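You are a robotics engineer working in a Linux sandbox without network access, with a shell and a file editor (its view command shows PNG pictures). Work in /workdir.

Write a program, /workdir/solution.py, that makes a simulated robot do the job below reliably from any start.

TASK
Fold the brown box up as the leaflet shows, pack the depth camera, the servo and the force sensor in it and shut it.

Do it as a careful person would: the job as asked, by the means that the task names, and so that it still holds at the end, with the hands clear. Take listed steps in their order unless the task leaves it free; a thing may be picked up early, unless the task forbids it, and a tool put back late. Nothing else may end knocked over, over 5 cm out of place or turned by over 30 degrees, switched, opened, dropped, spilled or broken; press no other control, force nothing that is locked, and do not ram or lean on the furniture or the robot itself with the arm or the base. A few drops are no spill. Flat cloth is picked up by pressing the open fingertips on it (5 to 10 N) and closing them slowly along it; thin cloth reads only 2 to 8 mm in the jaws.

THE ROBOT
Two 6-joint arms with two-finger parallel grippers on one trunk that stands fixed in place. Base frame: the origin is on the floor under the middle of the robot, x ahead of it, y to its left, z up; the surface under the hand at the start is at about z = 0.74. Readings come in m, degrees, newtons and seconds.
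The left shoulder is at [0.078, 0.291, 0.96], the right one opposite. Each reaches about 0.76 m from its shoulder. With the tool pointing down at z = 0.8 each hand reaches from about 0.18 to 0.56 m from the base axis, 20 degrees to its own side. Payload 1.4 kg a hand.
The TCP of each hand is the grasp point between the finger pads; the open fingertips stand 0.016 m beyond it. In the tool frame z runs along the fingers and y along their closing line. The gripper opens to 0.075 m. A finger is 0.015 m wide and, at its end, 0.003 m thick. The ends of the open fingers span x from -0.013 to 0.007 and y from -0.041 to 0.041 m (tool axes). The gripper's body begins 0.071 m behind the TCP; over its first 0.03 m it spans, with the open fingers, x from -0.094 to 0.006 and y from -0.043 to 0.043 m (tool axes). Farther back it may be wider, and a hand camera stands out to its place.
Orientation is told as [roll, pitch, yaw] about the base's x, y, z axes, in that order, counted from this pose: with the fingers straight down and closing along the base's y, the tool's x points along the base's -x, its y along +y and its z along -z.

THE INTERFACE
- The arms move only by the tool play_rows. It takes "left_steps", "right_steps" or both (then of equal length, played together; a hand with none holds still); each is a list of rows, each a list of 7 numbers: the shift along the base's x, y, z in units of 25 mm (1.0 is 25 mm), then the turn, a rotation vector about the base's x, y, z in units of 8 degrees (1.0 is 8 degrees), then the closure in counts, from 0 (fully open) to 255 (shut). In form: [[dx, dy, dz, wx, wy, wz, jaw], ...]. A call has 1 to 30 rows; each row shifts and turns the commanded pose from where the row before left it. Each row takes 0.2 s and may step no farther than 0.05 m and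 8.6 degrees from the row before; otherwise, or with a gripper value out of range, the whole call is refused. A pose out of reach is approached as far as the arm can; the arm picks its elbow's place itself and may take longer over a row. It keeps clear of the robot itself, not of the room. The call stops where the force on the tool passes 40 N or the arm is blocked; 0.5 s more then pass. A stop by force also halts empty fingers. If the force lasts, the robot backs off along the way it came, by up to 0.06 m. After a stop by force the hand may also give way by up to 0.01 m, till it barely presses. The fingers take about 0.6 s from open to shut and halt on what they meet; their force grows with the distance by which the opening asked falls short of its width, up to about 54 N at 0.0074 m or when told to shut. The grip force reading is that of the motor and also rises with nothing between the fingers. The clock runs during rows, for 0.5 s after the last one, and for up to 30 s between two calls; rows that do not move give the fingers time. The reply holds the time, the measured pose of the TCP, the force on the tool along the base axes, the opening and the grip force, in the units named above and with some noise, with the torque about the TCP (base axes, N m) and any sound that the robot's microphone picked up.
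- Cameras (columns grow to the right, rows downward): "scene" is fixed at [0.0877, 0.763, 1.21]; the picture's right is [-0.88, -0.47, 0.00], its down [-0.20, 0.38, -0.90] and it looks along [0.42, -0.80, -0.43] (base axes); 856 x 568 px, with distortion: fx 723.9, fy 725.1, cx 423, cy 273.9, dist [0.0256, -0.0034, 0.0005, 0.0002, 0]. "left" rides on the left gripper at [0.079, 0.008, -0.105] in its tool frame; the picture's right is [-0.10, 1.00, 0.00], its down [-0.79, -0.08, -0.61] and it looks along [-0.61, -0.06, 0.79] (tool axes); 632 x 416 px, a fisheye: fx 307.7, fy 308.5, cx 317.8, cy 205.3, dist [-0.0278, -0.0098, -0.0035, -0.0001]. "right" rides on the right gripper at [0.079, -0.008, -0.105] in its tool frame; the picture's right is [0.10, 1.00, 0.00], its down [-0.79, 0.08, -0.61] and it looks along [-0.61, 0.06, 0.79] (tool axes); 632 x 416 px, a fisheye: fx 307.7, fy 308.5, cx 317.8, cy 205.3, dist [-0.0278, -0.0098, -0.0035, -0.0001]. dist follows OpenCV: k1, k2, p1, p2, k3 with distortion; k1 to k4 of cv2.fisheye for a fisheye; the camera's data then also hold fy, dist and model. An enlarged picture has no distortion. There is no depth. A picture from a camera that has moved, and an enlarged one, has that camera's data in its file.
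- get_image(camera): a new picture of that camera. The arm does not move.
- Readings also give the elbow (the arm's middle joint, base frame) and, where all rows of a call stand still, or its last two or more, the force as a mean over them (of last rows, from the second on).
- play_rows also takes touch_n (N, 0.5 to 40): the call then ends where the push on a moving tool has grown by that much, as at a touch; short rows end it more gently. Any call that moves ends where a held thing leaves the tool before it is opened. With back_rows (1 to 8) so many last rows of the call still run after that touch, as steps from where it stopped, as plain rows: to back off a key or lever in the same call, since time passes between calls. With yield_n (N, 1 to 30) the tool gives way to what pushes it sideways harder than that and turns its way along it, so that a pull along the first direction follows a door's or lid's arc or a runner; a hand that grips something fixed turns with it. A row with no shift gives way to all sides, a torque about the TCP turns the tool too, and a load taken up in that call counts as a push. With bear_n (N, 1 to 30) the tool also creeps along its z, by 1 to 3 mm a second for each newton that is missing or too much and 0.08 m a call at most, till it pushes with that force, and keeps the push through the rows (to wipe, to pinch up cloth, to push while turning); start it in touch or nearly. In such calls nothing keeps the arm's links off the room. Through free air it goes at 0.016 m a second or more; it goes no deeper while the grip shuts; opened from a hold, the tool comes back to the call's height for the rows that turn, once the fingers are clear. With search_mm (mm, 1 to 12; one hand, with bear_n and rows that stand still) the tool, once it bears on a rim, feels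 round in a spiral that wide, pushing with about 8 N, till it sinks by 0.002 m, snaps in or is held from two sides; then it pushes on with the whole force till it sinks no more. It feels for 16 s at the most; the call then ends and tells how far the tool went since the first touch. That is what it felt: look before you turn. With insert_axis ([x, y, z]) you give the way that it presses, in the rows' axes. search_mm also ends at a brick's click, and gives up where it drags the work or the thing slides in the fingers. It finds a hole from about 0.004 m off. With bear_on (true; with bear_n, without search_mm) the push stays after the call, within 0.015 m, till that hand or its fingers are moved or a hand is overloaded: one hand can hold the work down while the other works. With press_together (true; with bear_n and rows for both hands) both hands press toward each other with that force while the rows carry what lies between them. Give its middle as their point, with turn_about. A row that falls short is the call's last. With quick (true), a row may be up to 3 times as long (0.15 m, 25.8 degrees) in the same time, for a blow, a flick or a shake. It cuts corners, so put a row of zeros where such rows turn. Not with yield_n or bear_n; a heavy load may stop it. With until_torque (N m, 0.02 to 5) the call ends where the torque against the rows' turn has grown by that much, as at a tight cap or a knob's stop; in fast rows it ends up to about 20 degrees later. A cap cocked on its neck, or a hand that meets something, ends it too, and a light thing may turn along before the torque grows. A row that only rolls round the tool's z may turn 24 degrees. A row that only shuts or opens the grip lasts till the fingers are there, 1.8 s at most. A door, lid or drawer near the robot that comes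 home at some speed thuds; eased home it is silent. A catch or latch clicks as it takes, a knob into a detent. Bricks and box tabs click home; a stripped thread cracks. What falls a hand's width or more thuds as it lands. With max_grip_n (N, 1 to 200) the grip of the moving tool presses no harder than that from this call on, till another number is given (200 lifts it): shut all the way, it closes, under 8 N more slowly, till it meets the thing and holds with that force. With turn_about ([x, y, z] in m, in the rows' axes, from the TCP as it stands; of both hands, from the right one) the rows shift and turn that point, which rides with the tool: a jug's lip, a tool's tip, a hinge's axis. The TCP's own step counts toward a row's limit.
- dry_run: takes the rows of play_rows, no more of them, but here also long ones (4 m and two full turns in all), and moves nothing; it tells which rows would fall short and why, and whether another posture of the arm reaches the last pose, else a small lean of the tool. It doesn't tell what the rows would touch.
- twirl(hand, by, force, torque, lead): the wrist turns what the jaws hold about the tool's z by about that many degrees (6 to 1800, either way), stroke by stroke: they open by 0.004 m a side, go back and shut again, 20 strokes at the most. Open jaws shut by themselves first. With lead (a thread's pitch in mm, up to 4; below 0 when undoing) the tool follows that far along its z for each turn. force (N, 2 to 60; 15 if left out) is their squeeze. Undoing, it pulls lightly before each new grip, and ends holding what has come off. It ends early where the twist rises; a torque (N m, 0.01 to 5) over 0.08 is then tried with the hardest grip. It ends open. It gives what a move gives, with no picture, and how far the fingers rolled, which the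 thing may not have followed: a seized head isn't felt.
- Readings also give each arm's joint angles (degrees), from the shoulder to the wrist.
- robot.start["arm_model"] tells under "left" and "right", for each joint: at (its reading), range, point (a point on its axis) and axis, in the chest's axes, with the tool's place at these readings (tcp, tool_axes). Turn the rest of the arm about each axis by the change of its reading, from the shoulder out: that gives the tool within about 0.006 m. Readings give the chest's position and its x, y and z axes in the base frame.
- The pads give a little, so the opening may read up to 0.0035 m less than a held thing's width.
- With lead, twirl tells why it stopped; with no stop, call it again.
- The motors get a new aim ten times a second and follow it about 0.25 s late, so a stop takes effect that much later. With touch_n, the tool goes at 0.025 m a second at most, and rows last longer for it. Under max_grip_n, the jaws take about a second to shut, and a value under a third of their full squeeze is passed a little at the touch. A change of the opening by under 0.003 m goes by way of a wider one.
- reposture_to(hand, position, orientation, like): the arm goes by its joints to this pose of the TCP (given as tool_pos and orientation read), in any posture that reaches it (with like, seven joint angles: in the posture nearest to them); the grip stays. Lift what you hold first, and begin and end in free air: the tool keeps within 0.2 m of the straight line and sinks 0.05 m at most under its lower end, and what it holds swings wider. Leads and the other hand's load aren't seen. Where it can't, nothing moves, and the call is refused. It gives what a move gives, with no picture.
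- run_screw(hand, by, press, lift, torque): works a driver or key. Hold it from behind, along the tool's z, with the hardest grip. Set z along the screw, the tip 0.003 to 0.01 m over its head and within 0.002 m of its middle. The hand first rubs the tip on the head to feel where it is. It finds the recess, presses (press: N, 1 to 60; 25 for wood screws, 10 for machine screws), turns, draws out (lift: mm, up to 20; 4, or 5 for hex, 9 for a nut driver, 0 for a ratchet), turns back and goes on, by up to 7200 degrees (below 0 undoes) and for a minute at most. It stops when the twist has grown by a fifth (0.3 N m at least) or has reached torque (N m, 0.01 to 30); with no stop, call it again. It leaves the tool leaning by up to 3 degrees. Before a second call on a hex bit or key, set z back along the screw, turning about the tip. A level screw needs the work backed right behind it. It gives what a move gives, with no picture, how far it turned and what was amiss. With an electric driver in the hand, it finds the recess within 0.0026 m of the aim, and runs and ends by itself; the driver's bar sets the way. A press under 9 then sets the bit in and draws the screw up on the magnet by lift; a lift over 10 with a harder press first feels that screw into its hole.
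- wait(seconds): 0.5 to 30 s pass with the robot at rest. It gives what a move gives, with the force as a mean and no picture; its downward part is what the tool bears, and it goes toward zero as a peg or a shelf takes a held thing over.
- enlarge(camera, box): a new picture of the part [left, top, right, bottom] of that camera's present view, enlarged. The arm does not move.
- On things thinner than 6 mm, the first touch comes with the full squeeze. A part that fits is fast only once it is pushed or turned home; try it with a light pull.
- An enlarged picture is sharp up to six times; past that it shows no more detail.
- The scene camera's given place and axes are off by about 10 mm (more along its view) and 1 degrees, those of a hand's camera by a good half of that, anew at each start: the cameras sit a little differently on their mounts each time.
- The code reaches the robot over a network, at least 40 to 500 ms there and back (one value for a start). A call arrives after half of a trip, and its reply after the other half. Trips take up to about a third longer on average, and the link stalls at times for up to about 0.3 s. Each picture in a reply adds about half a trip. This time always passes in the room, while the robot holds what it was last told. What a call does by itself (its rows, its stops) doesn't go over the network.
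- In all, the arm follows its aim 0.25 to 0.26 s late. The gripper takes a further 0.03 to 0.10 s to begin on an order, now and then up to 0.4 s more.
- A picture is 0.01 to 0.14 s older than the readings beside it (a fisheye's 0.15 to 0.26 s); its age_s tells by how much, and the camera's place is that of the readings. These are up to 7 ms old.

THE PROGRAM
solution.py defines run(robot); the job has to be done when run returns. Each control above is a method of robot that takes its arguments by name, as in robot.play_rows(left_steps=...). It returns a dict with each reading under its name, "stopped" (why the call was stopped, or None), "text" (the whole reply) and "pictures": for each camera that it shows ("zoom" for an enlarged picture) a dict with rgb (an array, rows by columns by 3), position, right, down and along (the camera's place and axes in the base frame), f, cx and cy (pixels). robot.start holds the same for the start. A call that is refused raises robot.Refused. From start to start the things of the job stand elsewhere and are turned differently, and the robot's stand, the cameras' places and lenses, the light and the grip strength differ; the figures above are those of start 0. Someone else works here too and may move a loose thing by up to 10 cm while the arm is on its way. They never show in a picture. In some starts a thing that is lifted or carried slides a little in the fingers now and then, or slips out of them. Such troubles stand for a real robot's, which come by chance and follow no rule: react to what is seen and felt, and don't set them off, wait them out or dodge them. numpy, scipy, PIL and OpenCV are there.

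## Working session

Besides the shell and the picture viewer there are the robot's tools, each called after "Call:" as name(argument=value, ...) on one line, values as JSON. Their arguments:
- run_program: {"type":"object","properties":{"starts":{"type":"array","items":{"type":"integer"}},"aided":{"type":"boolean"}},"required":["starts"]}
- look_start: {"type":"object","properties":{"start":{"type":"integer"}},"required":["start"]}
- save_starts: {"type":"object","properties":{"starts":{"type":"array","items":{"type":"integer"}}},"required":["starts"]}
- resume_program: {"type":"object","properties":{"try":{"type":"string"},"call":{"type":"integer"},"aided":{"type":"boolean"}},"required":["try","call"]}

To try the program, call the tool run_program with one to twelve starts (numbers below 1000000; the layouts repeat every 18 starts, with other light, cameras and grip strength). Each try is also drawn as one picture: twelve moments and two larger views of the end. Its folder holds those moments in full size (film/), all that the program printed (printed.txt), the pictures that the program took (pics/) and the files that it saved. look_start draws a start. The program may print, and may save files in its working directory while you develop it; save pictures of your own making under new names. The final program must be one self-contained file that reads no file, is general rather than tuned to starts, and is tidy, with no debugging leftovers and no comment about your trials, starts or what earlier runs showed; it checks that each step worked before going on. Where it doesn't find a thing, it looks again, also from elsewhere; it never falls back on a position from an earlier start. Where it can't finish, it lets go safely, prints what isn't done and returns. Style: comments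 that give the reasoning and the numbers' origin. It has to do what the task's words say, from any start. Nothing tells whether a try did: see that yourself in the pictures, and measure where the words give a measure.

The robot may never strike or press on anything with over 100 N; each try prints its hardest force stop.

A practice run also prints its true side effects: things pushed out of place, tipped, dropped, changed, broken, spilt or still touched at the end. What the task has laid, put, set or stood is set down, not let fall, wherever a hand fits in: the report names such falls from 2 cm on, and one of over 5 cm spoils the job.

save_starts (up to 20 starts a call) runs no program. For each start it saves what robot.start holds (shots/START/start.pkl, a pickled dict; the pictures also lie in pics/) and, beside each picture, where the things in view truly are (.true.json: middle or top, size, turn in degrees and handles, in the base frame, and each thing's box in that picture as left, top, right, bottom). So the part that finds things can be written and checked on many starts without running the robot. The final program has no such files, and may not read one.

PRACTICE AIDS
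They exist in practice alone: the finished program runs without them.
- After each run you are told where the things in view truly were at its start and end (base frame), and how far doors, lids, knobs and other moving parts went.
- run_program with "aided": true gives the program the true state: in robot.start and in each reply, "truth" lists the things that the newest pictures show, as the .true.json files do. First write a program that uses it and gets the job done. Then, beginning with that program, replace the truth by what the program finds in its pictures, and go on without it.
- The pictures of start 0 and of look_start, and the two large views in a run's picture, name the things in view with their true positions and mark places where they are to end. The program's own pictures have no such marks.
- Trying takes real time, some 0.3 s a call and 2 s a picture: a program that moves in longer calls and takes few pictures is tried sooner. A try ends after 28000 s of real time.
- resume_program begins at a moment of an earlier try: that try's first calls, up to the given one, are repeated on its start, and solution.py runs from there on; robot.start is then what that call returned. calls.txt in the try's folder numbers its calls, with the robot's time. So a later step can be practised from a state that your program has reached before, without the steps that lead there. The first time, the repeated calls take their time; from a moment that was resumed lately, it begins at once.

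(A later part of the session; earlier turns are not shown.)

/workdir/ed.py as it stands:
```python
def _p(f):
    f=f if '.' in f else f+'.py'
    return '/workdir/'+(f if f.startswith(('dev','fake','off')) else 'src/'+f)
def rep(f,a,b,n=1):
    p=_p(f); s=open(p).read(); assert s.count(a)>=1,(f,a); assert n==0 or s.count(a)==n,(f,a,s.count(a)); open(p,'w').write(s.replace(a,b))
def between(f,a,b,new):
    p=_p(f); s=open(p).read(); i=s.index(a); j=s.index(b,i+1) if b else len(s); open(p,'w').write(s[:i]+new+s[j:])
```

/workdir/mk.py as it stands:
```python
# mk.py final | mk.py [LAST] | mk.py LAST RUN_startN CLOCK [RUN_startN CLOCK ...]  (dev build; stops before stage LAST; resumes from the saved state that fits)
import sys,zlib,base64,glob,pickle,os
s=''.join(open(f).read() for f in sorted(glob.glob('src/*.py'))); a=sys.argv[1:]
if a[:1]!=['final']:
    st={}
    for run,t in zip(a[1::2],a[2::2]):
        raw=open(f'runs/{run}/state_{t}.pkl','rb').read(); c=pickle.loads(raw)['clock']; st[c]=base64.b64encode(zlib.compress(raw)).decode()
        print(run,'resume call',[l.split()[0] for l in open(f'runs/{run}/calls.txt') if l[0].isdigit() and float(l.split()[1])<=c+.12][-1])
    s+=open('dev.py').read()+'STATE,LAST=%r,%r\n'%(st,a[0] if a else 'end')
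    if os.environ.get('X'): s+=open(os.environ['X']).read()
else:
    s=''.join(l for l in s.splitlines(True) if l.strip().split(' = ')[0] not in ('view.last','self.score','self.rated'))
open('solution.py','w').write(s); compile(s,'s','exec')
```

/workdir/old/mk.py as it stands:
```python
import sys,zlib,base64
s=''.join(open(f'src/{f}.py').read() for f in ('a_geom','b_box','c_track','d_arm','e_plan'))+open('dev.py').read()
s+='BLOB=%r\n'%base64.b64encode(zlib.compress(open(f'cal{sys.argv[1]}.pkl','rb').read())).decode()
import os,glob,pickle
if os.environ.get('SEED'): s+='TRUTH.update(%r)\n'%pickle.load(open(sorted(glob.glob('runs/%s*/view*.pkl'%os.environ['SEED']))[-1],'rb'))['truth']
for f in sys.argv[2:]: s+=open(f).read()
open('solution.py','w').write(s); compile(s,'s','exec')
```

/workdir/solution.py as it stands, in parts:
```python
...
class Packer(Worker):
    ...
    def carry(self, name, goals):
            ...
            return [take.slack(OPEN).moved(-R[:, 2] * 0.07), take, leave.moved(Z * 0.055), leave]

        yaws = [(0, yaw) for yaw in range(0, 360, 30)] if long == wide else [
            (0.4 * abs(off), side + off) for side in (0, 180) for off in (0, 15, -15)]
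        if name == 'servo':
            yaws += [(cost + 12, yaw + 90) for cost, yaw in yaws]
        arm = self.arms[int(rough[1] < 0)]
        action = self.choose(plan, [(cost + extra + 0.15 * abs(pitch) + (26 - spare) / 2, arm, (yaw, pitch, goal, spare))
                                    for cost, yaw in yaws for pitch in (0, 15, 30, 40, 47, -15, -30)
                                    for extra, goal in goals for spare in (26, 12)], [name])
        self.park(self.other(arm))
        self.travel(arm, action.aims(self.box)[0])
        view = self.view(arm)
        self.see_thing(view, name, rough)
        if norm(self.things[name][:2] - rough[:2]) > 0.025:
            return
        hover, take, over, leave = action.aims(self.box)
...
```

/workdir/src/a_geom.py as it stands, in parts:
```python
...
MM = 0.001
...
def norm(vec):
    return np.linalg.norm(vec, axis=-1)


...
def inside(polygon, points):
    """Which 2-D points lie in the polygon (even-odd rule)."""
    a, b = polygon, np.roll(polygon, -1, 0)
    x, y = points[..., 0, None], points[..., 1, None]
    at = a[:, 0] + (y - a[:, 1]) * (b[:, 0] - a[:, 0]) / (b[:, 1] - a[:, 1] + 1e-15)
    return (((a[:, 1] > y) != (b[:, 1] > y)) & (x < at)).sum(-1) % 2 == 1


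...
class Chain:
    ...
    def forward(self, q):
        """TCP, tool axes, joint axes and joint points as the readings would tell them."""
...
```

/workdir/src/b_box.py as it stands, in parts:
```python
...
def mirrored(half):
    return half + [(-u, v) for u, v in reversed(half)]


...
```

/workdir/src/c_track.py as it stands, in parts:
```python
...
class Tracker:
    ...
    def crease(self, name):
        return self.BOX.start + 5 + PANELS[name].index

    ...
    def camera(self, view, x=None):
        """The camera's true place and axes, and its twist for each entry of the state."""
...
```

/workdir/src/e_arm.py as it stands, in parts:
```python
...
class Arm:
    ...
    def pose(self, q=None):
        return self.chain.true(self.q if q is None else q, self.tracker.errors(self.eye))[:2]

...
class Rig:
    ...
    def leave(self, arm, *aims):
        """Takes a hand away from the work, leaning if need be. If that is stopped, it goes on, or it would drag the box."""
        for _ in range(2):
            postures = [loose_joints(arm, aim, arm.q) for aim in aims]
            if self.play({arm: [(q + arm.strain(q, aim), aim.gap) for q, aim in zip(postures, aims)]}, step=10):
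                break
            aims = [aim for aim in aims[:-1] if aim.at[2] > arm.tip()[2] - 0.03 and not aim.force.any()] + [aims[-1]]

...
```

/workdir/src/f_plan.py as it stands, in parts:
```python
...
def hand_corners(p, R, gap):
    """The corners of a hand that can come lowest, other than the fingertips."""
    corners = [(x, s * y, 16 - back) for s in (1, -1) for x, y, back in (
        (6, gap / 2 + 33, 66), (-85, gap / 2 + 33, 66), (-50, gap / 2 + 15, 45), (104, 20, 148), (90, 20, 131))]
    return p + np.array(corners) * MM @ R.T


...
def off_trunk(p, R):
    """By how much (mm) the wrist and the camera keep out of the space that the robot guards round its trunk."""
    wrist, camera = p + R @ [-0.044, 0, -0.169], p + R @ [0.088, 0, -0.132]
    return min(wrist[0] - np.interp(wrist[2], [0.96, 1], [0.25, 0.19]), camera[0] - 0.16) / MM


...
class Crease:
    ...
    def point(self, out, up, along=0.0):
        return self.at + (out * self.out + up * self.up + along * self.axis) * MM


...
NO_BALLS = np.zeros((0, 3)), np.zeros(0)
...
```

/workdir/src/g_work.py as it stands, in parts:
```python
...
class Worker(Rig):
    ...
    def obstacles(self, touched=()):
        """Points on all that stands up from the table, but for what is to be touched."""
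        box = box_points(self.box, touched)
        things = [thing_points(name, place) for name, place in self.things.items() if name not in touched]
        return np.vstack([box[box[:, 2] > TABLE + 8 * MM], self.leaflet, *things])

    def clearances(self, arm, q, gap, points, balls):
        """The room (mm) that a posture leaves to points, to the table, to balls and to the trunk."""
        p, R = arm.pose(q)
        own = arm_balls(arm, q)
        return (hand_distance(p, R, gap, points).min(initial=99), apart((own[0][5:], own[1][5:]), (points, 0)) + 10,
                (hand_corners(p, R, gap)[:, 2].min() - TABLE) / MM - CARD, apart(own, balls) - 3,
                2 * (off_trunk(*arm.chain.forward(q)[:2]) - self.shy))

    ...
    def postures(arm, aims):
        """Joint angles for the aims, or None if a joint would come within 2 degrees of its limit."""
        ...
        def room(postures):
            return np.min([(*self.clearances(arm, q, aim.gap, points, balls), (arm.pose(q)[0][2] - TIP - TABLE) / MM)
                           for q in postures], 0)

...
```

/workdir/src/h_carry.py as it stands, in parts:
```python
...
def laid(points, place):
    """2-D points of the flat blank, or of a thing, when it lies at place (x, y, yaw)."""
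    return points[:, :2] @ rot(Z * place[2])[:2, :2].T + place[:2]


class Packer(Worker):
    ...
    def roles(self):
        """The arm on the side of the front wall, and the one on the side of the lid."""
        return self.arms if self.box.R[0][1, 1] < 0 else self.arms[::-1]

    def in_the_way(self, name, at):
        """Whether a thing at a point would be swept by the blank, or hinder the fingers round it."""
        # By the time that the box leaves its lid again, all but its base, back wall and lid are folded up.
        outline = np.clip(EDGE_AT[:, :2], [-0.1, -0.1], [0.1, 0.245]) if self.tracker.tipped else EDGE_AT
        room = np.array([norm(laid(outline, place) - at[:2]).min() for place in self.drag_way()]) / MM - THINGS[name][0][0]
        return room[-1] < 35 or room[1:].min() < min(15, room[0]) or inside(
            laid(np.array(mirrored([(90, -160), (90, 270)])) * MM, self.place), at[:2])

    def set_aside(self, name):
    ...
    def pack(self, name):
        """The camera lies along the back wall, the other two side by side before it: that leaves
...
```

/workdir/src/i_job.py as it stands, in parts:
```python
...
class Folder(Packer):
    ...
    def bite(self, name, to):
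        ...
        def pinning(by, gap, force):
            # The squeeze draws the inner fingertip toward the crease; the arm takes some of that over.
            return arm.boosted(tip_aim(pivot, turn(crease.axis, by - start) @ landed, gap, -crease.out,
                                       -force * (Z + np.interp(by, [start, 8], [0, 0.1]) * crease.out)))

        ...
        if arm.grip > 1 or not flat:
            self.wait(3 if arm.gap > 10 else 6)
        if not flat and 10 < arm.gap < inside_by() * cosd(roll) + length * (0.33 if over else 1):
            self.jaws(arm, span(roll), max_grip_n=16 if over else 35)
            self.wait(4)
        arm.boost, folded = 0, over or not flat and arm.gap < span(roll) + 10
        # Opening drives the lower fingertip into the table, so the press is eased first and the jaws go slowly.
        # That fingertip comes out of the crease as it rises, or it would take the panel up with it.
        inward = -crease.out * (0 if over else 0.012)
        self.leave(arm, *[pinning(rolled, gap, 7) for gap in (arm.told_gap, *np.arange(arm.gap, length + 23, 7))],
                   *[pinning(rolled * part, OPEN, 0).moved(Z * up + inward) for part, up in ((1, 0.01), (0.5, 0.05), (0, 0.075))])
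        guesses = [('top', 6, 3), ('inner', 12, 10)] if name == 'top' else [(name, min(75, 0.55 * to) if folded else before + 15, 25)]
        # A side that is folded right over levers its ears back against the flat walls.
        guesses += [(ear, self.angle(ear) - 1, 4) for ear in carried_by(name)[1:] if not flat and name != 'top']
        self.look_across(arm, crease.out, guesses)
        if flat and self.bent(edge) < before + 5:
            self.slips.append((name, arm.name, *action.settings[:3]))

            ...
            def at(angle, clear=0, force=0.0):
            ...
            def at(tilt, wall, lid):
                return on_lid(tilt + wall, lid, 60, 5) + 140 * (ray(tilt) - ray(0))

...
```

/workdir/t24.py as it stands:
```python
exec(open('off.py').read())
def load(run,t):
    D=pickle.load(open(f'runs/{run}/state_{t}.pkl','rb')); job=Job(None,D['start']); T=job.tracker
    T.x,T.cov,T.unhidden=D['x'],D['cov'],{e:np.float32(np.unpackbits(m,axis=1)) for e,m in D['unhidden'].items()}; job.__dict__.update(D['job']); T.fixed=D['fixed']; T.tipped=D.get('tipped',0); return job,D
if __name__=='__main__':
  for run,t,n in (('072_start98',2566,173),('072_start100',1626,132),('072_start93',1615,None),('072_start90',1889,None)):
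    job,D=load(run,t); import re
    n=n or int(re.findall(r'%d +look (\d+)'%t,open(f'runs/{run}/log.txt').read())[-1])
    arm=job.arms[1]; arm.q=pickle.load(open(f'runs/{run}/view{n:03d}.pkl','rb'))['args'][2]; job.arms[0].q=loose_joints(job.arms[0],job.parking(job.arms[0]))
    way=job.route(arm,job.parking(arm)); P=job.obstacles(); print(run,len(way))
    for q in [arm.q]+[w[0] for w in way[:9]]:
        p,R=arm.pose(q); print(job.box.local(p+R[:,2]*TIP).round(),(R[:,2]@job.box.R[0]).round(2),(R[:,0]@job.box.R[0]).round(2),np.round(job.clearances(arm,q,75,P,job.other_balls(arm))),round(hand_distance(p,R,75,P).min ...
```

```bash
cd /workdir && python3 - <<'E'
from ed import *
rep('h_carry','''        """Whether a thing at a point would be swept by the blank, or hinder the fingers round it."""
''','''        """Whether a thing at a point would be swept by the blank or hinder the fingers round it, or lies between
        it and the trunk: there a hand must lean over the box to take it, which the walls would prevent."""
''')
rep('h_carry','''        return room[-1] < 35 or room[1:].min() < min(15, room[0]) or inside(
            laid(np.array(mirrored([(90, -160), (90, 270)])) * MM, self.place), at[:2])
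''','''        covered = np.array([(-90, -160), (300, -160), (300, 270), (-90, 270)]) * [self.roles()[0].side, 1] * MM
        return room[-1] < 35 or room[1:].min() < min(15, room[0]) or inside(laid(covered, self.place), at[:2])
''')
rep('i_job','''        inward = -crease.out * (0 if over else 0.012)
        self.leave(arm, *[pinning(rolled, gap, 7) for gap in (arm.told_gap, *np.arange(arm.gap, length + 23, 7))],
''','''        inward, eased = -crease.out * (0 if over else 0.012), pinning(rolled, arm.gap, 7)
        eased.gap = arm.told_gap
        self.leave(arm, eased)
        self.leave(arm, *[pinning(rolled, gap, 7) for gap in np.arange(arm.gap, length + 23, 4)],
''')
E
grep -n "def leave" -A9 src/e_arm.py; python3 mk.py && (time python3 fake.py 6 2>&1 | tail -30 | cut -c1-160)
```

```text
175:    def leave(self, arm, *aims):
176-        """Takes a hand away from the work, leaning if need be. If that is stopped, it goes on, or it would drag the box."""
177-        for _ in range(2):
178-            postures = [loose_joints(arm, aim, arm.q) for aim in aims]
179-            if self.play({arm: [(q + arm.strain(q, aim), aim.gap) for q, aim in zip(postures, aims)]}, step=10):
180-                break
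181-            aims = [aim for aim in aims[:-1] if aim.at[2] > arm.tip()[2] - 0.03 and not aim.force.any()] + [aims[-1]]
182-
183-    def settle(self, arm, aim, within=1.5):
184-        """Makes up for the joints' friction and for a light load. A full correction would overshoot."""
6 clock 1339 cpu 35 LIMIT 0 TRUNK 0 aside 1
real	0m36.739s
user	0m36.135s
sys	0m0.133s
```

```bash
cd /workdir && sed -n 861,900p runs/075_start150/log.txt | cut -c1-220; grep -l "robot's body" runs/07[2-5]_start*/log.txt | wc -l;  grep -h "robot's body" runs/07[2-5]_start*/log.txt | sed -E 's/^ *[0-9]+ //; s/row [0-9]+/row N/' | cut -c1-140 | sort | uniq -c
```

```text
1699 PACK depth camera
1699   use carry right [165 15 f 26] [8.3 11.9 18.3] 1s
1705    . travel l [149 -351 226] [-0 -0 -1] g 30.2 0 
1709    . travel r [175 440 79] [2 -2 1] g 75.1 0 
1710   thing 132 depth camera 0.92 [266 -378 156] [-7 0 1]
1715    . settle r [168 439 77] [-1 -1 3] g 75.1 0 
1717    . settle r [167 439 75] [0 -1 2] g 75.1 0 
1722 TEXT stopped in row 9 (right hand): the force on the tool changed by as much as was asked (hand on the robot's body); the commanded pose now lies on the row's line, as far along as the tool got []
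1722   resync right take [-7.3 5.4 9.4] 1.6
1722   resync right play [0 0 0] 0
1722    . carry r [157 446 11] [3 -0 -3] g 52.6 0 
1724    . carry r [158 442 67] [0 -1 -4] g 52.6 0 
1724 TROUBLE pack Trouble('the fingers met something on their way to the depth camera') [carry]
1724 RECOVER
1726    . leave r [157 443 146] [0 -0 -2] g 75.2 0 
1729    . travel r [167 496 223] [-3 2 -1] g 75.2 0 
1732    . tour l [83 -172 269] [-4 1 -2] g 75 0 r [95 317 266] [-4 -1 -2] g 75.2 0 
1738    . tour l [65 -199 248] [4 0 1] g 75 0 r [78 347 244] [2 1 1] g 75.2 0 
1744    . tour l [4 -170 248] [-6 1 -3] g 75 0 r [20 317 244] [-5 -2 -3] g 75.2 0 
1748    . tour l [8 -110 227] [-1 0 -2] g 75 0 r [16 257 225] [-5 -2 -2] g 75.2 0 
1749   look 133 L 163/198,167/186,162/191,210/213,15/19,41/42,214/232,255/271 [411 75 -180] [-4 -2 -1]  li=2/-0 fl=60/64!
1749   thing 140 depth camera 0.80 [268 -380 156] [-5 -2 1]
1749   thing 140 servo 0.77 [332 304 160] [-6 -6 -5]
1749   thing 140 force sensor 0.67 [204 144 0] [-4 -1 21]
1749 PACK depth camera
1749   use carry right [165 15 f 26] [8.2 12.2 15] 1s
1764    . travel l [155 -350 227] [3 2 2] g 75 0 
1771    . travel r [166 442 73] [2 0 -1] g 75.2 0 
1772   thing 141 depth camera 0.92 [266 -380 156] [-7 -2 1]
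1778    . settle r [163 442 74] [3 -1 -0] g 75.2 0 
1783    . carry r [152 452 8] [1 -0 12] g 51.4 0 
1785    . carry r [152 452 8] [2 -0 10] g 25.5 30 
1797    . carry r [4 37 63] [-3 -4 1] g 25.5 30 
1798   look 142 R 132/136 [412 75 -179] [-3 -2 -0] 
1799    . settle r [1 34 64] [-6 -6 -1] g 25.5 30 
1803    . carry r [1 35 11] [-0 1 6] g 25.4 30 
1805    . carry r [-0 34 8] [-5 -5 2] g 36.5 0 
1807    . carry r [1 33 96] [1 0 -2] g 75 0 
1808   look 143 R 131/140 [411 76 -179] [-4 -1 -0] 
1808   thing 143 depth camera 0.93 [418 42 4] [-1 -1 3]
8
      1 TEXT None [left hand out of reach, approached as far as the arm can: row N (row 1: the arm would meet the robot's body; short by 0.004 m and
      1 TEXT None [left hand out of reach, approached as far as the arm can: row N (row 1: the arm would meet the robot's body; short by 0.005 m and
      5 TEXT None [left hand out of reach, approached as far as the arm can: row N (row 1: the arm would meet the robot's body; short by 0.006 m and
      3 TEXT None [left hand out of reach, approached as far as the arm can: row N (row 1: the arm would meet the robot's body; short by 0.007 m and
      2 TEXT None [left hand out of reach, approached as far as the arm can: row N (row 1: the arm would meet the robot's body; short by 0.008 m and
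      1 TEXT None [left hand out of reach, approached as far as the arm can: row N (row 1: the arm would meet the robot's body; short by 0.009 m and
      1 TEXT None [left hand out of reach, approached as far as the arm can: row N (row 1: the arm would meet the robot's body; short by 0.01 m and 
      3 TEXT None [left hand out of reach, approached as far as the arm can: row N (row 1: the arm would meet the robot's body; short by 0.011 m and
      2 TEXT None [left hand out of reach, approached as far as the arm can: row N (row 1: the arm would meet the robot's body; short by 0.012 m and
      1 TEXT None [left hand out of reach, approached as far as the arm can: row N (row 2: the arm would meet the robot's body; short by 0.008 m and
      1 TEXT None [left hand out of reach, approached as far as the arm can: row N (row 4: the arm would meet the robot's body; short by 0.005 m and
      1 TEXT None [left hand out of reach, approached as far as the arm can: row N (row 4: the arm would meet the robot's body; short by 0.007 m and
      1 TEXT None [left hand out of reach, approached as far as the arm can: row N (row 4: the arm would meet the robot's body; short by 0.008 m and
      1 TEXT None [left hand out of reach, approached as far as the arm can: row N (row 7: the arm would meet the robot's body; short by 0.003 m and
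      1 TEXT None [left hand out of reach, approached as far as the arm can: row N (row 7: the arm would meet the robot's body; short by 0.007 m and
      1 TEXT None [left hand out of reach, approached as far as the arm can: row N (row 8: the arm would meet the robot's body; short by 0.003 m and
      1 TEXT None [left hand out of reach, approached as far as the arm can: row N (row 8: the arm would meet the robot's body; short by 0.004 m and
      1 TEXT None [left hand out of reach, approached as far as the arm can: row N (row 8: the arm would meet the robot's body; short by 0.005 m and
      1 TEXT None [left hand out of reach, approached as far as the arm can: row N (row 8: the arm would meet the robot's body; short by 0.006 m and
      1 TEXT None [left hand out of reach, approached as far as the arm can: row N (row 8: the arm would meet the robot's body; short by 0.009 m and
      3 TEXT None [left hand out of reach, approached as far as the arm can: row N (row 9: the arm would meet the robot's body; short by 0.009 m and
      1 TEXT stopped in row N (right hand): the force on the tool changed by as much as was asked (hand on the robot's body); the commanded pose now
```

```bash
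cd /workdir && python3 - <<'E'
from ed import *
rep('g_work','''        """The room (mm) that a posture leaves to points, to the table, to balls and to the trunk."""''',
'''        """The room (mm) that a posture leaves to points, to the table, to balls, to the trunk and to the arm's own foot."""''')
rep('g_work','''                2 * (off_trunk(*arm.chain.forward(q)[:2]) - self.shy))''',
'''                2 * (off_trunk(*arm.chain.forward(q)[:2]) - self.shy), norm((own[0][4] - arm.chain.point[0])[:2]) / MM - 88)''')
E
grep -n "clearances" src/*.py dbg*.py mk.py 2>/dev/null | cut -c1-140
cat > t37.py <<'E'
from t24 import *
np.set_printoptions(suppress=True,precision=1,linewidth=200)
job,D=load('075_start150',1699)
class Stop(Exception): pass
ch=job.choose
def choose(*a,**k):
    act=ch(*a,**k); print(act.settings,job.rated,[np.round(job.clearances(act.arm,q,50,job.obstacles(['depth camera']),NO_BALLS)) for q in act.postures]); raise Stop
job.choose=choose
try: job.pack('depth camera')
except Stop: pass
E
python3 mk.py && python3 t37.py; (python3 fake.py 6 7 3 2>&1 | tail -8 | cut -c1-160) & (python3 fake.py 11 13 8 2>&1 | tail -8 | cut -c1-160); wait
```

```text
src/g_work.py:143:    def clearances(self, arm, q, gap, points, balls):
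src/g_work.py:173:                room = np.min([self.clearances(arm, q, aim.gap, points, busy) for q, aim in zip(postures, aims)])
src/g_work.py:194:            return np.min([(*self.clearances(arm, q, aim.gap, points, balls), (arm.pose(q)[0][2] - TIP - TABLE) / MM)
src/h_carry.py:264:                    if min(self.clearances(arm, q, leave.gap, points, balls)) > 3:
(165, 15, <function Packer.pack.<locals>.<lambda> at 0x7f5c327445e0>, 26) (np.float64(8.288169859230191), np.float64(11.936383567949683), np.float64(18.27360473436637)) [array([ 99., 239., 128., 997.,  23.,  24.]), array([ 99., 227.,  60., 997.,  50.,  37.]), array([ 37., 158., 118., 997., 279., 329.]), array([ 18., 118.,  63., 997., 279., 329.])]
6 clock 1339 cpu 34 LIMIT 0 TRUNK 0 aside 1
7 clock 1335 cpu 33 LIMIT 0 TRUNK 0 aside 1
3 clock 1313 cpu 30 LIMIT 0 TRUNK 0 aside 0
11 clock 1365 cpu 51 LIMIT 0 TRUNK 0 aside 1
13 clock 1362 cpu 43 LIMIT 0 TRUNK 0 aside 2
8 clock 1369 cpu 45 LIMIT 0 TRUNK 0 aside 2
```

```bash
cd /workdir && cat >> t37.py <<'E'
def choose(*a,**k):
    act=ch(*a,**k)
    for q in act.postures[:2]:
        p,R=act.arm.pose(q); print(p*1000,(p+R@[0.088,0,-0.132])*1000,hand_corners(p,R,50)[[3,4,8,9]]*1000,act.arm.chain.point[:2]*1000)
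    raise Stop
job.choose=choose
try: job.pack('depth camera')
except Stop: pass
E
python3 t37.py | tail -12; grep -n "170[89]\.\|171[0-9]\." runs/075_start150/calls.txt
```

```text
(165, 15, <function Packer.pack.<locals>.<lambda> at 0x7faaf6ab4680>, 26) (np.float64(8.288169859230191), np.float64(11.936383567949683), np.float64(18.27360473436637)) [array([ 99., 239., 128., 997.,  23.,  24.]), array([ 99., 227.,  60., 997.,  50.,  37.]), array([ 37., 158., 118., 997., 279., 329.]), array([ 18., 118.,  63., 997., 279., 329.])]
[ 250.7 -366.   829.9] [ 158.1 -291.   934.6] [[ 158.7 -265.7  930.5]
 [ 172.6 -277.   917.7]
 [ 133.5 -296.8  930.5]
 [ 147.4 -308.1  917.7]] [[  60.  -299.9  919.1]
 [  78.5 -292.3  960. ]]
[ 264.8 -377.4  762.3] [ 172.2 -302.4  867. ] [[ 172.7 -277.1  862.8]
 [ 186.7 -288.4  850. ]
 [ 147.6 -308.2  862.8]
 [ 161.5 -319.5  850. ]] [[  60.  -299.9  919.1]
 [  78.5 -292.3  960. ]]
1003:1003 1709.0 s play_rows
1004:1004 1710.2 s wait
1005:1005 1710.3 s get_image
1006:1006 1715.8 s play_rows
1007:1007 1717.0 s wait
1008:1008 1717.8 s play_rows
1009:1009 1719.0 s wait
```

View /workdir/runs/075_start150/film.png

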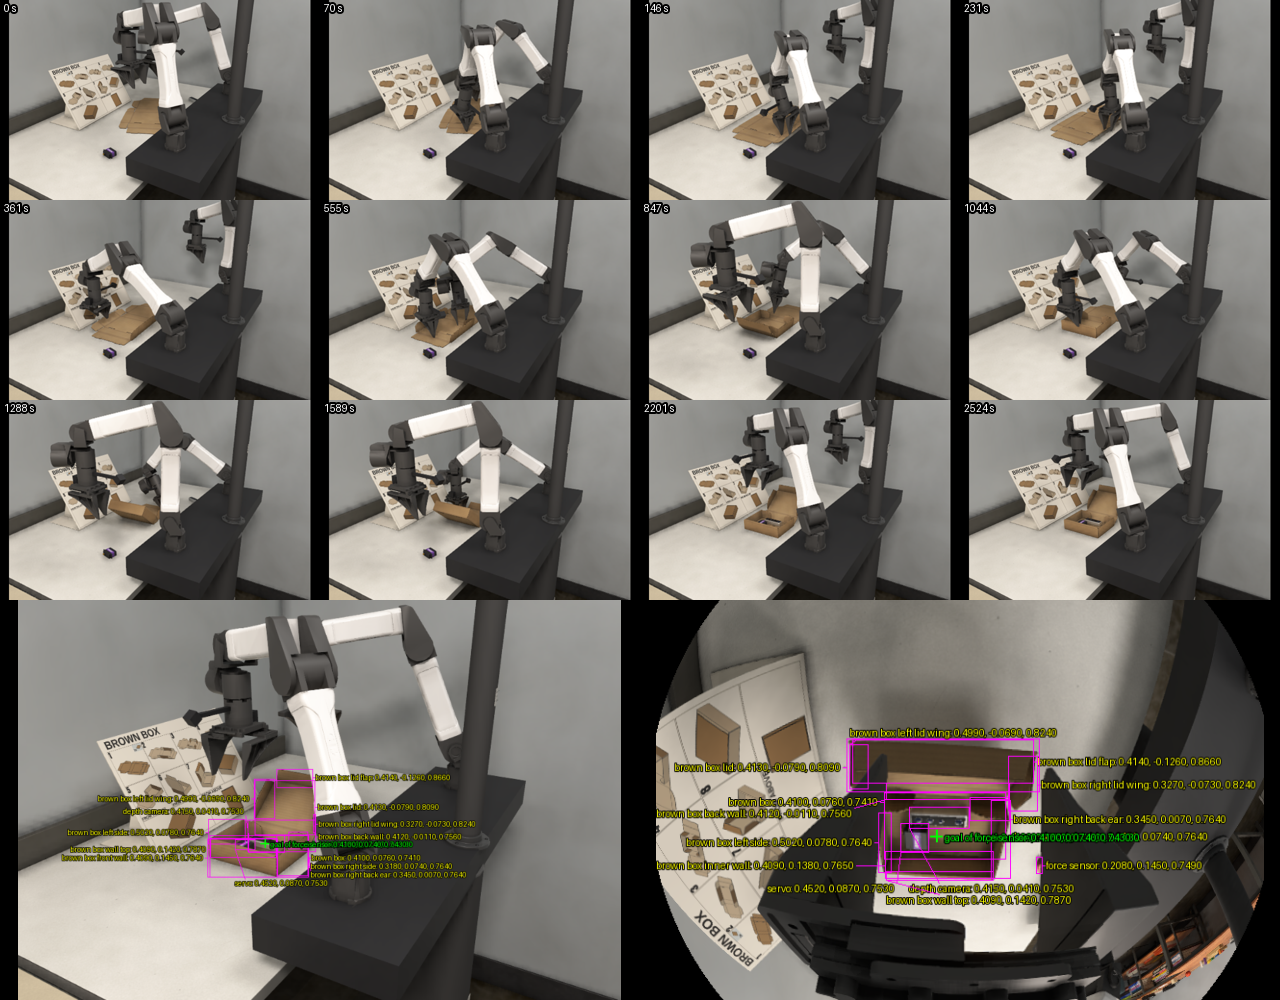

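```bash
cd /workdir && cat > t38.py <<'E'
import numpy as np, json, glob, pickle
np.set_printoptions(suppress=True,precision=3)
D=pickle.load(open('runs/075_start150/state_0.pkl','rb'))['start']
import os
f=sorted(glob.glob('runs/075_start150/pics/*scene.json')); c=json.load(open(f[0])) if f else D['pictures']['scene']
print({k:v for k,v in c.items() if k!='rgb'})
P=np.array(c['position'])
def ray(px,py):
    u,v=(px-18)/603*856,(py-600)/400*568
    return np.array(c['along'])+np.array(c['right'])*(u-c['cx'])/c['f']+np.array(c['down'])*(v-c['cy'])/c['f']
for z in (0.84,0.85,0.86,0.87,0.88):
    print(z,[ (P+r*(z-P[2])/r[2])[:2] for r in (ray(335,893),ray(252,905),ray(405,963),ray(252,948))])
E
python3 t38.py
```

```text
{'position': [-0.2786, 1.011, 1.3138], 'right': [-0.8625, -0.506, 0.0], 'down': [-0.182, 0.3102, -0.9331], 'along': [0.4722, -0.8048, -0.3596], 'f': 774.9, 'cx': 423.0, 'cy': 273.9, 'fy': 776.3, 'dist': [0.0256, -0.0034, 0.0005, 0.0002, 0], 'model': 'radial', 'age_s': 0.088}
0.84 [array([0.086, 0.328]), array([0.182, 0.425]), array([-0.078,  0.435]), array([0.117, 0.513])]
0.85 [array([0.079, 0.342]), array([0.172, 0.437]), array([-0.083,  0.447]), array([0.109, 0.523])]
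0.86 [array([0.071, 0.357]), array([0.163, 0.45 ]), array([-0.087,  0.459]), array([0.1  , 0.534])]
0.87 [array([0.063, 0.371]), array([0.153, 0.462]), array([-0.091,  0.472]), array([0.092, 0.544])]
0.88 [array([0.055, 0.385]), array([0.143, 0.475]), array([-0.095,  0.484]), array([0.084, 0.555])]
```

```bash
cd /workdir && cp keep075/g_work.py src/g_work.py && python3 - <<'E'
from ed import *
rep('f_plan','''    """By how much (mm) the wrist and the camera keep out of the space that the robot guards round its trunk."""''',
'''    """By how much (mm) the wrist keeps out of the space that the robot guards round its trunk,
    and the camera off the slab that the arms stand on (to x = 0.16 and z = 0.85, by the pictures)."""''')
rep('f_plan','''    return min(wrist[0] - np.interp(wrist[2], [0.96, 1], [0.25, 0.19]), camera[0] - 0.16) / MM''',
'''    return min(wrist[0] - np.interp(wrist[2], [0.96, 1], [0.25, 0.19]),
               camera[0] - np.interp(camera[2], [0.88, 0.9], [0.19, 0.16])) / MM''')
E
python3 mk.py && python3 t37.py | head -1; (python3 fake.py 6 7 3 4 2>&1 | tail -8 | cut -c1-160) & (python3 fake.py 11 13 8 12 2>&1 | tail -8 | cut -c1-160); wait; cat mk.py
```

```text
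(165, 15, <function Packer.pack.<locals>.<lambda> at 0x7fad1e798680>, 26) (np.float64(8.288169859230191), np.float64(11.936383567949683), np.float64(18.27360473436637)) [array([ 99., 239., 128., 997.,  23.,  24.]), array([ 99., 227.,  60., 997.,  50.,  37.]), array([ 37., 158., 118., 997., 279., 329.]), array([ 18., 118.,  63., 997., 279., 329.])]
6 clock 1339 cpu 36 LIMIT 0 TRUNK 0 aside 1
7 clock 1335 cpu 35 LIMIT 0 TRUNK 0 aside 1
3 clock 1313 cpu 27 LIMIT 0 TRUNK 0 aside 0
4 clock 1352 cpu 29 LIMIT 0 TRUNK 0 aside 2
11 clock 1365 cpu 47 LIMIT 0 TRUNK 0 aside 1
13 clock 1362 cpu 40 LIMIT 0 TRUNK 0 aside 2
8 clock 1369 cpu 42 LIMIT 0 TRUNK 0 aside 2
12 clock 1362 cpu 33 LIMIT 0 TRUNK 0 aside 2
# mk.py final | mk.py [LAST] | mk.py LAST RUN_startN CLOCK [RUN_startN CLOCK ...]  (dev build; stops before stage LAST; resumes from the saved state that fits)
import sys,zlib,base64,glob,pickle,os
s=''.join(open(f).read() for f in sorted(glob.glob('src/*.py'))); a=sys.argv[1:]
if a[:1]!=['final']:
    st={}
    for run,t in zip(a[1::2],a[2::2]):
        raw=open(f'runs/{run}/state_{t}.pkl','rb').read(); c=pickle.loads(raw)['clock']; st[c]=base64.b64encode(zlib.compress(raw)).decode()
        print(run,'resume call',[l.split()[0] for l in open(f'runs/{run}/calls.txt') if l[0].isdigit() and float(l.split()[1])<=c+.12][-1])
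    s+=open('dev.py').read()+'STATE,LAST=%r,%r\n'%(st,a[0] if a else 'end')
    if os.environ.get('X'): s+=open(os.environ['X']).read()
else:
    s=''.join(l for l in s.splitlines(True) if l.strip().split(' = ')[0] not in ('view.last','self.score','self.rated'))
open('solution.py','w').write(s); compile(s,'s','exec')cp: cannot stat 'keep075/g_work.py': No such file or directory
```

```bash
cd /workdir && python3 - <<'E'
from ed import *
rep('g_work','to balls, to the trunk and to the arm\'s own foot."""','to balls and to the trunk."""')
rep('g_work',''', norm((own[0][4] - arm.chain.point[0])[:2]) / MM - 88)''',')')
rep('f_plan','''    """By how much (mm) the wrist and the camera keep out of the space that the robot guards round its trunk."""''',
'''    """By how much (mm) the wrist keeps out of the space that the robot guards round its trunk,
    and the camera off the slab that the arms stand on (to x = 0.16 and z = 0.85, by the pictures)."""''')
rep('f_plan','''    return min(wrist[0] - np.interp(wrist[2], [0.96, 1], [0.25, 0.19]), camera[0] - 0.16) / MM''',
'''    return min(wrist[0] - np.interp(wrist[2], [0.96, 1], [0.25, 0.19]),
               camera[0] - np.interp(camera[2], [0.88, 0.9], [0.19, 0.16])) / MM''')
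E
diff -r keep075/src src | head -70; python3 mk.py && python3 t37.py | head -1; (python3 fake.py 6 7 3 2>&1 | tail -8 | cut -c1-160) & (python3 fake.py 11 13 8 2>&1 | tail -8 | cut -c1-160); wait
```

```text
diff -r keep075/src/f_plan.py src/f_plan.py
54c54,55
<     """By how much (mm) the wrist and the camera keep out of the space that the robot guards round its trunk."""
---
>     """By how much (mm) the wrist keeps out of the space that the robot guards round its trunk,
>     and the camera off the slab that the arms stand on (to x = 0.16 and z = 0.85, by the pictures)."""
56c57,58
<     return min(wrist[0] - np.interp(wrist[2], [0.96, 1], [0.25, 0.19]), camera[0] - 0.16) / MM
---
>     return min(wrist[0] - np.interp(wrist[2], [0.96, 1], [0.25, 0.19]),
>                camera[0] - np.interp(camera[2], [0.88, 0.9], [0.19, 0.16])) / MM
diff -r keep075/src/h_carry.py src/h_carry.py
130c130,131
<         """Whether a thing at a point would be swept by the blank, or hinder the fingers round it."""
---
>         """Whether a thing at a point would be swept by the blank or hinder the fingers round it, or lies between
>         it and the trunk: there a hand must lean over the box to take it, which the walls would prevent."""
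134,135c135,136
<         return room[-1] < 35 or room[1:].min() < min(15, room[0]) or inside(
<             laid(np.array(mirrored([(90, -160), (90, 270)])) * MM, self.place), at[:2])
---
>         covered = np.array([(-90, -160), (300, -160), (300, 270), (-90, 270)]) * [self.roles()[0].side, 1] * MM
>         return room[-1] < 35 or room[1:].min() < min(15, room[0]) or inside(laid(covered, self.place), at[:2])
diff -r keep075/src/i_job.py src/i_job.py
130,131c130,133
<         inward = -crease.out * (0 if over else 0.012)
<         self.leave(arm, *[pinning(rolled, gap, 7) for gap in (arm.told_gap, *np.arange(arm.gap, length + 23, 7))],
---
>         inward, eased = -crease.out * (0 if over else 0.012), pinning(rolled, arm.gap, 7)
>         eased.gap = arm.told_gap
>         self.leave(arm, eased)
>         self.leave(arm, *[pinning(rolled, gap, 7) for gap in np.arange(arm.gap, length + 23, 4)],
(165, 15, <function Packer.pack.<locals>.<lambda> at 0x7f1ef5c185e0>, 26) (np.float64(37.65744455700654), np.float64(11.936383567949683), np.float64(-9.579516465184234)) [array([ 99., 239., 128., 997.,  23.]), array([ 99., 227.,  60., 997., -10.]), array([ 37., 158., 118., 997., 279.]), array([ 18., 118.,  63., 997., 219.])]
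6 clock 1336 cpu 38 LIMIT 0 TRUNK 0 aside 1
7 clock 1335 cpu 39 LIMIT 0 TRUNK 0 aside 1
3 clock 1310 cpu 30 LIMIT 0 TRUNK 0 aside 0
11 clock 1365 cpu 49 LIMIT 0 TRUNK 0 aside 1
13 clock 1362 cpu 42 LIMIT 0 TRUNK 0 aside 2
8 clock 1369 cpu 42 LIMIT 0 TRUNK 0 aside 2
```

```bash
cd /workdir && python3 - <<'E'
from ed import *
rep('h_carry','for pitch in (0, 15, 30, 40, 47, -15, -30)','for pitch in (0, 8, 15, 30, 40, 47, -15, -30)')
E
python3 mk.py && python3 t37.py | head -1; (python3 fake.py 6 2>&1 | tail -8 | cut -c1-160) & (python3 fake.py 11 2>&1 | tail -8 | cut -c1-160); wait; python3 mk.py final; python3 -m pyflakes solution.py 2>&1 | head; wc solution.py; sed -n 1,45p solution.py; grep -n "print(\|open(\|truth\|rated = \|\.score\|\.last" solution.py
```

```text
(165, 8, <function Packer.pack.<locals>.<lambda> at 0x7f92416545e0>, 26) (np.float64(11.927982061628644), np.float64(4.120029897285594), np.float64(12.694488110697002)) [array([ 99., 255., 124., 997.,  62.]), array([ 99., 237.,  55., 997.,  32.]), array([ 37., 145., 113., 997., 311.]), array([ 13., 109.,  58., 997., 281.])]
6 clock 1338 cpu 35 LIMIT 0 TRUNK 0 aside 1
11 clock 1365 cpu 44 LIMIT 0 TRUNK 0 aside 1
python3.13: No module named pyflakes
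  2344  15926 123218 solution.py
"""Folds a mailer box from its flat blank, packs three things in it and shuts it.

The order is the leaflet's: sides, ears, front wall, inner wall (its tabs click home), back
wall, the lid's wings and flap; then the things go in, and the lid is tucked shut.

The arms read their pose some millimetres and degrees wrong. So after each action a model of
the blank is fitted to its outline in the hand cameras' pictures. That one fit gives the box's
place, the angle of every crease and the arms' errors, and it tells whether the action worked.

Places in the room are in m. Measures on the blank and openings of the jaws are in mm, angles
in degrees (joints and yaws in radians) and forces in N.
"""
from contextlib import suppress

import cv2
import numpy as np
from scipy.spatial.transform import Rotation

TABLE = 0.74                      # height of the table top, as the task gives it
MM = 0.001
X, Y, Z = np.eye(3)
DOWN = np.diag([-1.0, 1.0, -1.0])  # the tool's axes at orientation [0, 0, 0]
TIP = 0.016                       # the fingertips stand this far beyond the TCP
OPEN = 75.0                       # widest opening, mm


def rot(vec):
    """Rotation matrix of a rotation vector in radians."""
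    return cv2.Rodrigues(np.asarray(vec, float))[0]


def turn(axis, degrees):
    return rot(np.asarray(axis, float) * np.radians(degrees))


def rotvec(matrix):
    return Rotation.from_matrix(matrix).as_rotvec()


def norm(vec):
    return np.linalg.norm(vec, axis=-1)


def unit(vec):
    vec = np.asarray(vec, float)
532:        creases, x, rated = [self.crease('back'), self.crease('lid')], self.x.copy(), []
1185:        tracker, table, rated = self.tracker, Map(self.tracker, views, cell=6 * MM), []
2216:                print(f'{what}: {trouble}; looking again')
2339:        print('The box is folded, packed and shut.')
2341:        print(f'Not done: {job.undone} ({trouble}), nor what comes after that.')
```

```bash
cd /workdir && mkdir -p keep076 && cp -r src keep076/ && cp solution.py keep076/
```

```text
(no output)
```

Call:
run_program(starts=[163,164,167,168,170,172,173,174,175,176,177,179], aided=false)

```text
start 163: the program ran to its end; ended at 1974 s after 1231 calls; force stops 2, the hardest at 40 N; side effects: none; picture: runs/076_start163/film.png
truly, at the start (base frame, m): brown box middle [0.336, -0.061, 0.741], turned -153.0 degrees; depth camera middle [0.356, -0.464, 0.75], turned -171.0 degrees; brown box inside top [0.337, -0.062, 0.743], turned -153.0 degrees; servo middle [0.499, 0.259, 0.75], turned -87.0 degrees; force sensor middle [0.574, 0.187, 0.749], turned 70.0 degrees; brown box inner wall middle [0.27, 0.066, 0.741], turned to 0.0 degrees (shut 90.0, open 0.0); brown box wall top middle [0.282, 0.044, 0.741], turned to -0.0 degrees (shut 90.0, open 0.0); brown box front wall middle [0.294, 0.021, 0.741], turned to -0.0 degrees (shut 90.0, open 0.0); brown box right back ear middle [0.277, -0.194, 0.741],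 turned to 0.0 degrees (shut 90.0, open 0.0); brown box right side middle [0.235, -0.113, 0.741], turned to 0.0 degrees (shut 90.0, open 0.0); brown box back wall middle [0.378, -0.142, 0.741], turned to -0.0 degrees (shut 90.0, open 0.0); brown box right front ear middle [0.191, -0.029, 0.741], turned to -0.0 degrees (shut 90.0, open 0.0); brown box left front ear middle [0.394, 0.075, 0.741], turned to -0.0 degrees (shut 90.0, open 0.0); brown box right lid wing middle [0.327, -0.269, 0.741], turned to 0.0 degrees (shut 90.0, open 0.0); brown box lid middle [0.418, -0.219, 0.741], turned to -0.0 degrees (shut 90.0, open 0.0); brown box left side middle [0.437, -0.008, 0.741], turned to 0.0 degrees (shut 90.0, open 0.0)
truly, at the end (base frame, m): brown box middle [0.429, 0.069, 0.741], turned 180.0 degrees; brown box inside top [0.429, 0.067, 0.743], turned 180.0 degrees; brown box wall top middle [0.429, 0.135, 0.787], turned to 81.7 degrees (shut 90.0, open 0.0); brown box front wall middle [0.429, 0.138, 0.764], turned to 89.4 degrees (shut 90.0, open 0.0); brown box inner wall middle [0.429, 0.131, 0.765], turned to 97.3 degrees (shut 90.0, open 0.0); brown box lid flap middle [0.429, 0.127, 0.765], turned to 85.5 degrees (shut 90.0, open 0.0); brown box right side middle [0.338, 0.069, 0.764], turned to 89.8 degrees (shut 90.0, open 0.0); brown box right lid wing middle [0.343, 0.065, 0.768], turned to 91.7 degrees (shut 90.0, open 0.0); brown box lid middle [0.429, 0.062, 0.785], turned to 94.2 degrees (shut 90.0, open 0.0)
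truly, parts that move: brown box inner wall turns from 90 (shut) to 0 (open) degrees: 0 at the start, 0 to 109.1 on the way, 97.3 at the end; brown box wall top turns from 90 (shut) to 0 (open) degrees: -0 at the start, -0.4 to 96.8 on the way, 81.7 at the end; brown box front wall turns from 90 (shut) to 0 (open) degrees: -0 at the start, -0.5 to 90.5 on the way, 89.4 at the end; brown box right back ear turns from 90 (shut) to 0 (open) degrees: 0 at the start, -13.8 to 151 on the way, 89.4 at the end; brown box right side turns from 90 (shut) to 0 (open) degrees: 0 at the start, 0 to 141.7 on the way, 89.8 at the end; brown box back wall turns from 90 (shut) to 0 (open) degrees: -0 at the start, -0.8 to 90.6 on the way, 87.3 at the end; brown box right front ear turns from 90 (shut) to 0 (open) degrees: -0 at the start, -13.8 to 153.1 on the way, 89.6 at the end; brown box left front ear turns from 90 (shut) to 0 (open) degrees: -0 at the start, -13.2 to 154.4 on the way, 89.6 at the end
The box is folded, packed and shut.

start 164: the program ran to its end; ended at 2024 s after 1211 calls; force stops 1, the hardest at 40 N; side effects: none; picture: runs/076_start164/film.png
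truly, at the start (base frame, m): brown box middle [0.456, 0.055, 0.741], turned -166.0 degrees; depth camera middle [0.454, -0.442, 0.75], turned 69.0 degrees; brown box inside top [0.456, 0.053, 0.743], turned -166.0 degrees; servo middle [0.433, 0.245, 0.75], turned -137.0 degrees; force sensor middle [0.553, 0.273, 0.749], turned -71.0 degrees; brown box right front ear middle [0.323, 0.119, 0.741], turned to -0.0 degrees (shut 90.0, open 0.0); brown box right back ear middle [0.367, -0.061, 0.741], turned to 0.0 degrees (shut 90.0, open 0.0); brown box inner wall middle [0.422, 0.194, 0.741], turned to 0.0 degrees (shut 90.0, open 0.0); brown box wall top middle [0.428, 0.169, 0.741], turned to -0.0 degrees (shut 90.0, open 0.0); brown box front wall middle [0.434, 0.144, 0.741], turned to -0.0 degrees (shut 90.0, open 0.0); brown box right side middle [0.345, 0.028, 0.741], turned to 0.0 degrees (shut 90.0, open 0.0); brown box right lid wing middle [0.398, -0.145, 0.741], turned to 0.0 degrees (shut 90.0, open 0.0); brown box back wall middle [0.478, -0.034, 0.741], turned to -0.0 degrees (shut 90.0, open 0.0); brown box lid middle [0.498, -0.118, 0.741], turned to -0.0 degrees (shut 90.0, open 0.0); brown box left front ear middle [0.544, 0.174, 0.741], turned to -0.0 degrees (shut 90.0, open 0.0); brown box lid flap middle [0.518, -0.198, 0.741], turned to 0.0 degrees (shut 90.0, open 0.0)
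truly, at the end (base frame, m): brown box inside top [0.407, 0.067, 0.743], turned -180.0 degrees; brown box wall top middle [0.407, 0.135, 0.787], turned to 82.6 degrees (shut 90.0, open 0.0); brown box front wall middle [0.407, 0.138, 0.764], turned to 89.5 degrees (shut 90.0, open 0.0); brown box inner wall middle [0.407, 0.132, 0.765], turned to 97.9 degrees (shut 90.0, open 0.0); brown box lid flap middle [0.407, 0.127, 0.765], turned to 84.0 degrees (shut 90.0, open 0.0); brown box right side middle [0.316, 0.068, 0.764], turned to 90.4 degrees (shut 90.0, open 0.0); brown box right lid wing middle [0.321, 0.064, 0.768], turned to 91.7 degrees (shut 90.0, open 0.0); brown box lid middle [0.407, 0.062, 0.785], turned to 94.0 degrees (shut 90.0, open 0.0)
truly, parts that move: brown box right front ear turns from 90 (shut) to 0 (open) degrees: -0 at the start, -10.7 to 153.5 on the way, 89.6 at the end; brown box right back ear turns from 90 (shut) to 0 (open) degrees: 0 at the start, -10.6 to 152.1 on the way, 89.4 at the end; brown box inner wall turns from 90 (shut) to 0 (open) degrees: 0 at the start, 0 to 111.8 on the way, 97.9 at the end; brown box wall top turns from 90 (shut) to 0 (open) degrees: -0 at the start, -0.9 to 88.5 on the way, 82.6 at the end; brown box front wall turns from 90 (shut) to 0 (open) degrees: -0 at the start, -0.3 to 90.8 on the way, 89.5 at the end; brown box right side turns from 90 (shut) to 0 (open) degrees: 0 at the start, 0 to 139.5 on the way, 90.4 at the end; brown box right lid wing turns from 90 (shut) to 0 (open) degrees: 0 at the start, 0 to 156.4 on the way, 91.7 at the end; brown box back wall turns from 90 (shut) to 0 (open) degrees: -0 at the start, -0.7 to 90.6 on the way, 87.3 at the end
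The box is folded, packed and shut.

start 167: the program ran to its end; ended at 2398 s after 1393 calls; force stops 4, the hardest at 46 N; side effects: none; picture: runs/076_start167/film.png
truly, at the start (base frame, m): brown box middle [0.481, -0.017, 0.741], turned -177.0 degrees; depth camera middle [0.466, -0.436, 0.75], turned 124.0 degrees; brown box inside top [0.481, -0.019, 0.743], turned -177.0 degrees; servo middle [0.339, 0.165, 0.75], turned 53.0 degrees; force sensor middle [0.44, 0.283, 0.749], turned 101.0 degrees; brown box right back ear middle [0.371, -0.114, 0.741], turned to 0.0 degrees (shut 90.0, open 0.0); brown box right side middle [0.367, -0.023, 0.741], turned to 0.0 degrees (shut 90.0, open 0.0); brown box right lid wing middle [0.385, -0.203, 0.741], turned to 0.0 degrees (shut 90.0, open 0.0); brown box right front ear middle [0.362, 0.072, 0.741], turned to -0.0 degrees (shut 90.0, open 0.0); brown box back wall middle [0.485, -0.109, 0.741], turned to -0.0 degrees (shut 90.0, open 0.0); brown box lid middle [0.489, -0.195, 0.741], turned to -0.0 degrees (shut 90.0, open 0.0); brown box lid flap middle [0.493, -0.277, 0.741], turned to 0.0 degrees (shut 90.0, open 0.0); brown box wall top middle [0.475, 0.1, 0.741], turned to -0.0 degrees (shut 90.0, open 0.0); brown box inner wall middle [0.474, 0.126, 0.741], turned to 0.0 degrees (shut 90.0, open 0.0); brown box front wall middle [0.476, 0.074, 0.741], turned to -0.0 degrees (shut 90.0, open 0.0); brown box left back ear middle [0.599, -0.103, 0.741], turned to 0.0 degrees (shut 90.0, open 0.0)
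truly, at the end (base frame, m): brown box wall top middle [0.418, 0.137, 0.787], turned to 82.5 degrees (shut 90.0, open 0.0); brown box front wall middle [0.418, 0.14, 0.764], turned to 89.4 degrees (shut 90.0, open 0.0); brown box inner wall middle [0.418, 0.133, 0.765], turned to 96.9 degrees (shut 90.0, open 0.0); brown box lid flap middle [0.418, 0.128, 0.769], turned to 86.3 degrees (shut 90.0, open 0.0); brown box right side middle [0.328, 0.069, 0.764], turned to 89.1 degrees (shut 90.0, open 0.0); brown box right lid wing middle [0.332, 0.065, 0.77], turned to 89.1 degrees (shut 90.0, open 0.0); brown box lid middle [0.42, 0.063, 0.787], turned to 92.7 degrees (shut 90.0, open 0.0)
truly, parts that move: brown box right back ear turns from 90 (shut) to 0 (open) degrees: 0 at the start, -11.4 to 153.3 on the way, 89.4 at the end; brown box right side turns from 90 (shut) to 0 (open) degrees: 0 at the start, 0 to 139.9 on the way, 89.1 at the end; brown box right lid wing turns from 90 (shut) to 0 (open) degrees: 0 at the start, 0 to 150.9 on the way, 89.1 at the end; brown box right front ear turns from 90 (shut) to 0 (open) degrees: -0 at the start, -11.4 to 155.6 on the way, 89.6 at the end; brown box back wall turns from 90 (shut) to 0 (open) degrees: -0 at the start, -0.7 to 90.6 on the way, 87.2 at the end; brown box lid turns from 90 (shut) to 0 (open) degrees: -0 at the start, -0.6 to 92.7 on the way, 92.7 at the end; brown box lid flap turns from 90 (shut) to 0 (open) degrees: 0 at the start, 0 to 106.5 on the way, 86.3 at the end; brown box wall top turns from 90 (shut) to 0 (open) degrees: -0 at the start, -0.3 to 97.5 on the way, 82.5 at the end
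The box is folded, packed and shut.

start 168: the program ran to its end; ended at 2742 s after 1429 calls; force stops 3, the hardest at 43 N; side effects: none; picture: runs/076_start168/film.png
truly, at the start (base frame, m): brown box middle [0.382, -0.057, 0.741], turned -156.0 degrees; depth camera middle [0.273, -0.378, 0.75], turned -25.0 degrees; brown box inside top [0.382, -0.059, 0.743], turned -156.0 degrees; servo middle [0.338, 0.31, 0.75], turned -15.0 degrees; force sensor middle [0.208, 0.145, 0.749], turned -21.0 degrees; brown box inner wall middle [0.323, 0.073, 0.741], turned to 0.0 degrees (shut 90.0, open 0.0); brown box right back ear middle [0.316, -0.188, 0.741], turned to 0.0 degrees (shut 90.0, open 0.0); brown box wall top middle [0.333, 0.05, 0.741], turned to -0.0 degrees (shut 90.0, open 0.0); brown box back wall middle [0.42, -0.141, 0.741], turned to -0.0 degrees (shut 90.0, open 0.0); brown box front wall middle [0.344, 0.026, 0.741], turned to -0.0 degrees (shut 90.0, open 0.0); brown box right side middle [0.278, -0.105, 0.741], turned to 0.0 degrees (shut 90.0, open 0.0); brown box right lid wing middle [0.362, -0.265, 0.741], turned to 0.0 degrees (shut 90.0, open 0.0); brown box lid middle [0.455, -0.22, 0.741], turned to -0.0 degrees (shut 90.0, open 0.0); brown box left front ear middle [0.447, 0.075, 0.741], turned to -0.0 degrees (shut 90.0, open 0.0); brown box right front ear middle [0.239, -0.019, 0.741], turned to -0.0 degrees (shut 90.0, open 0.0); brown box left back ear middle [0.523, -0.094, 0.741], turned to 0.0 degrees (shut 90.0, open 0.0)
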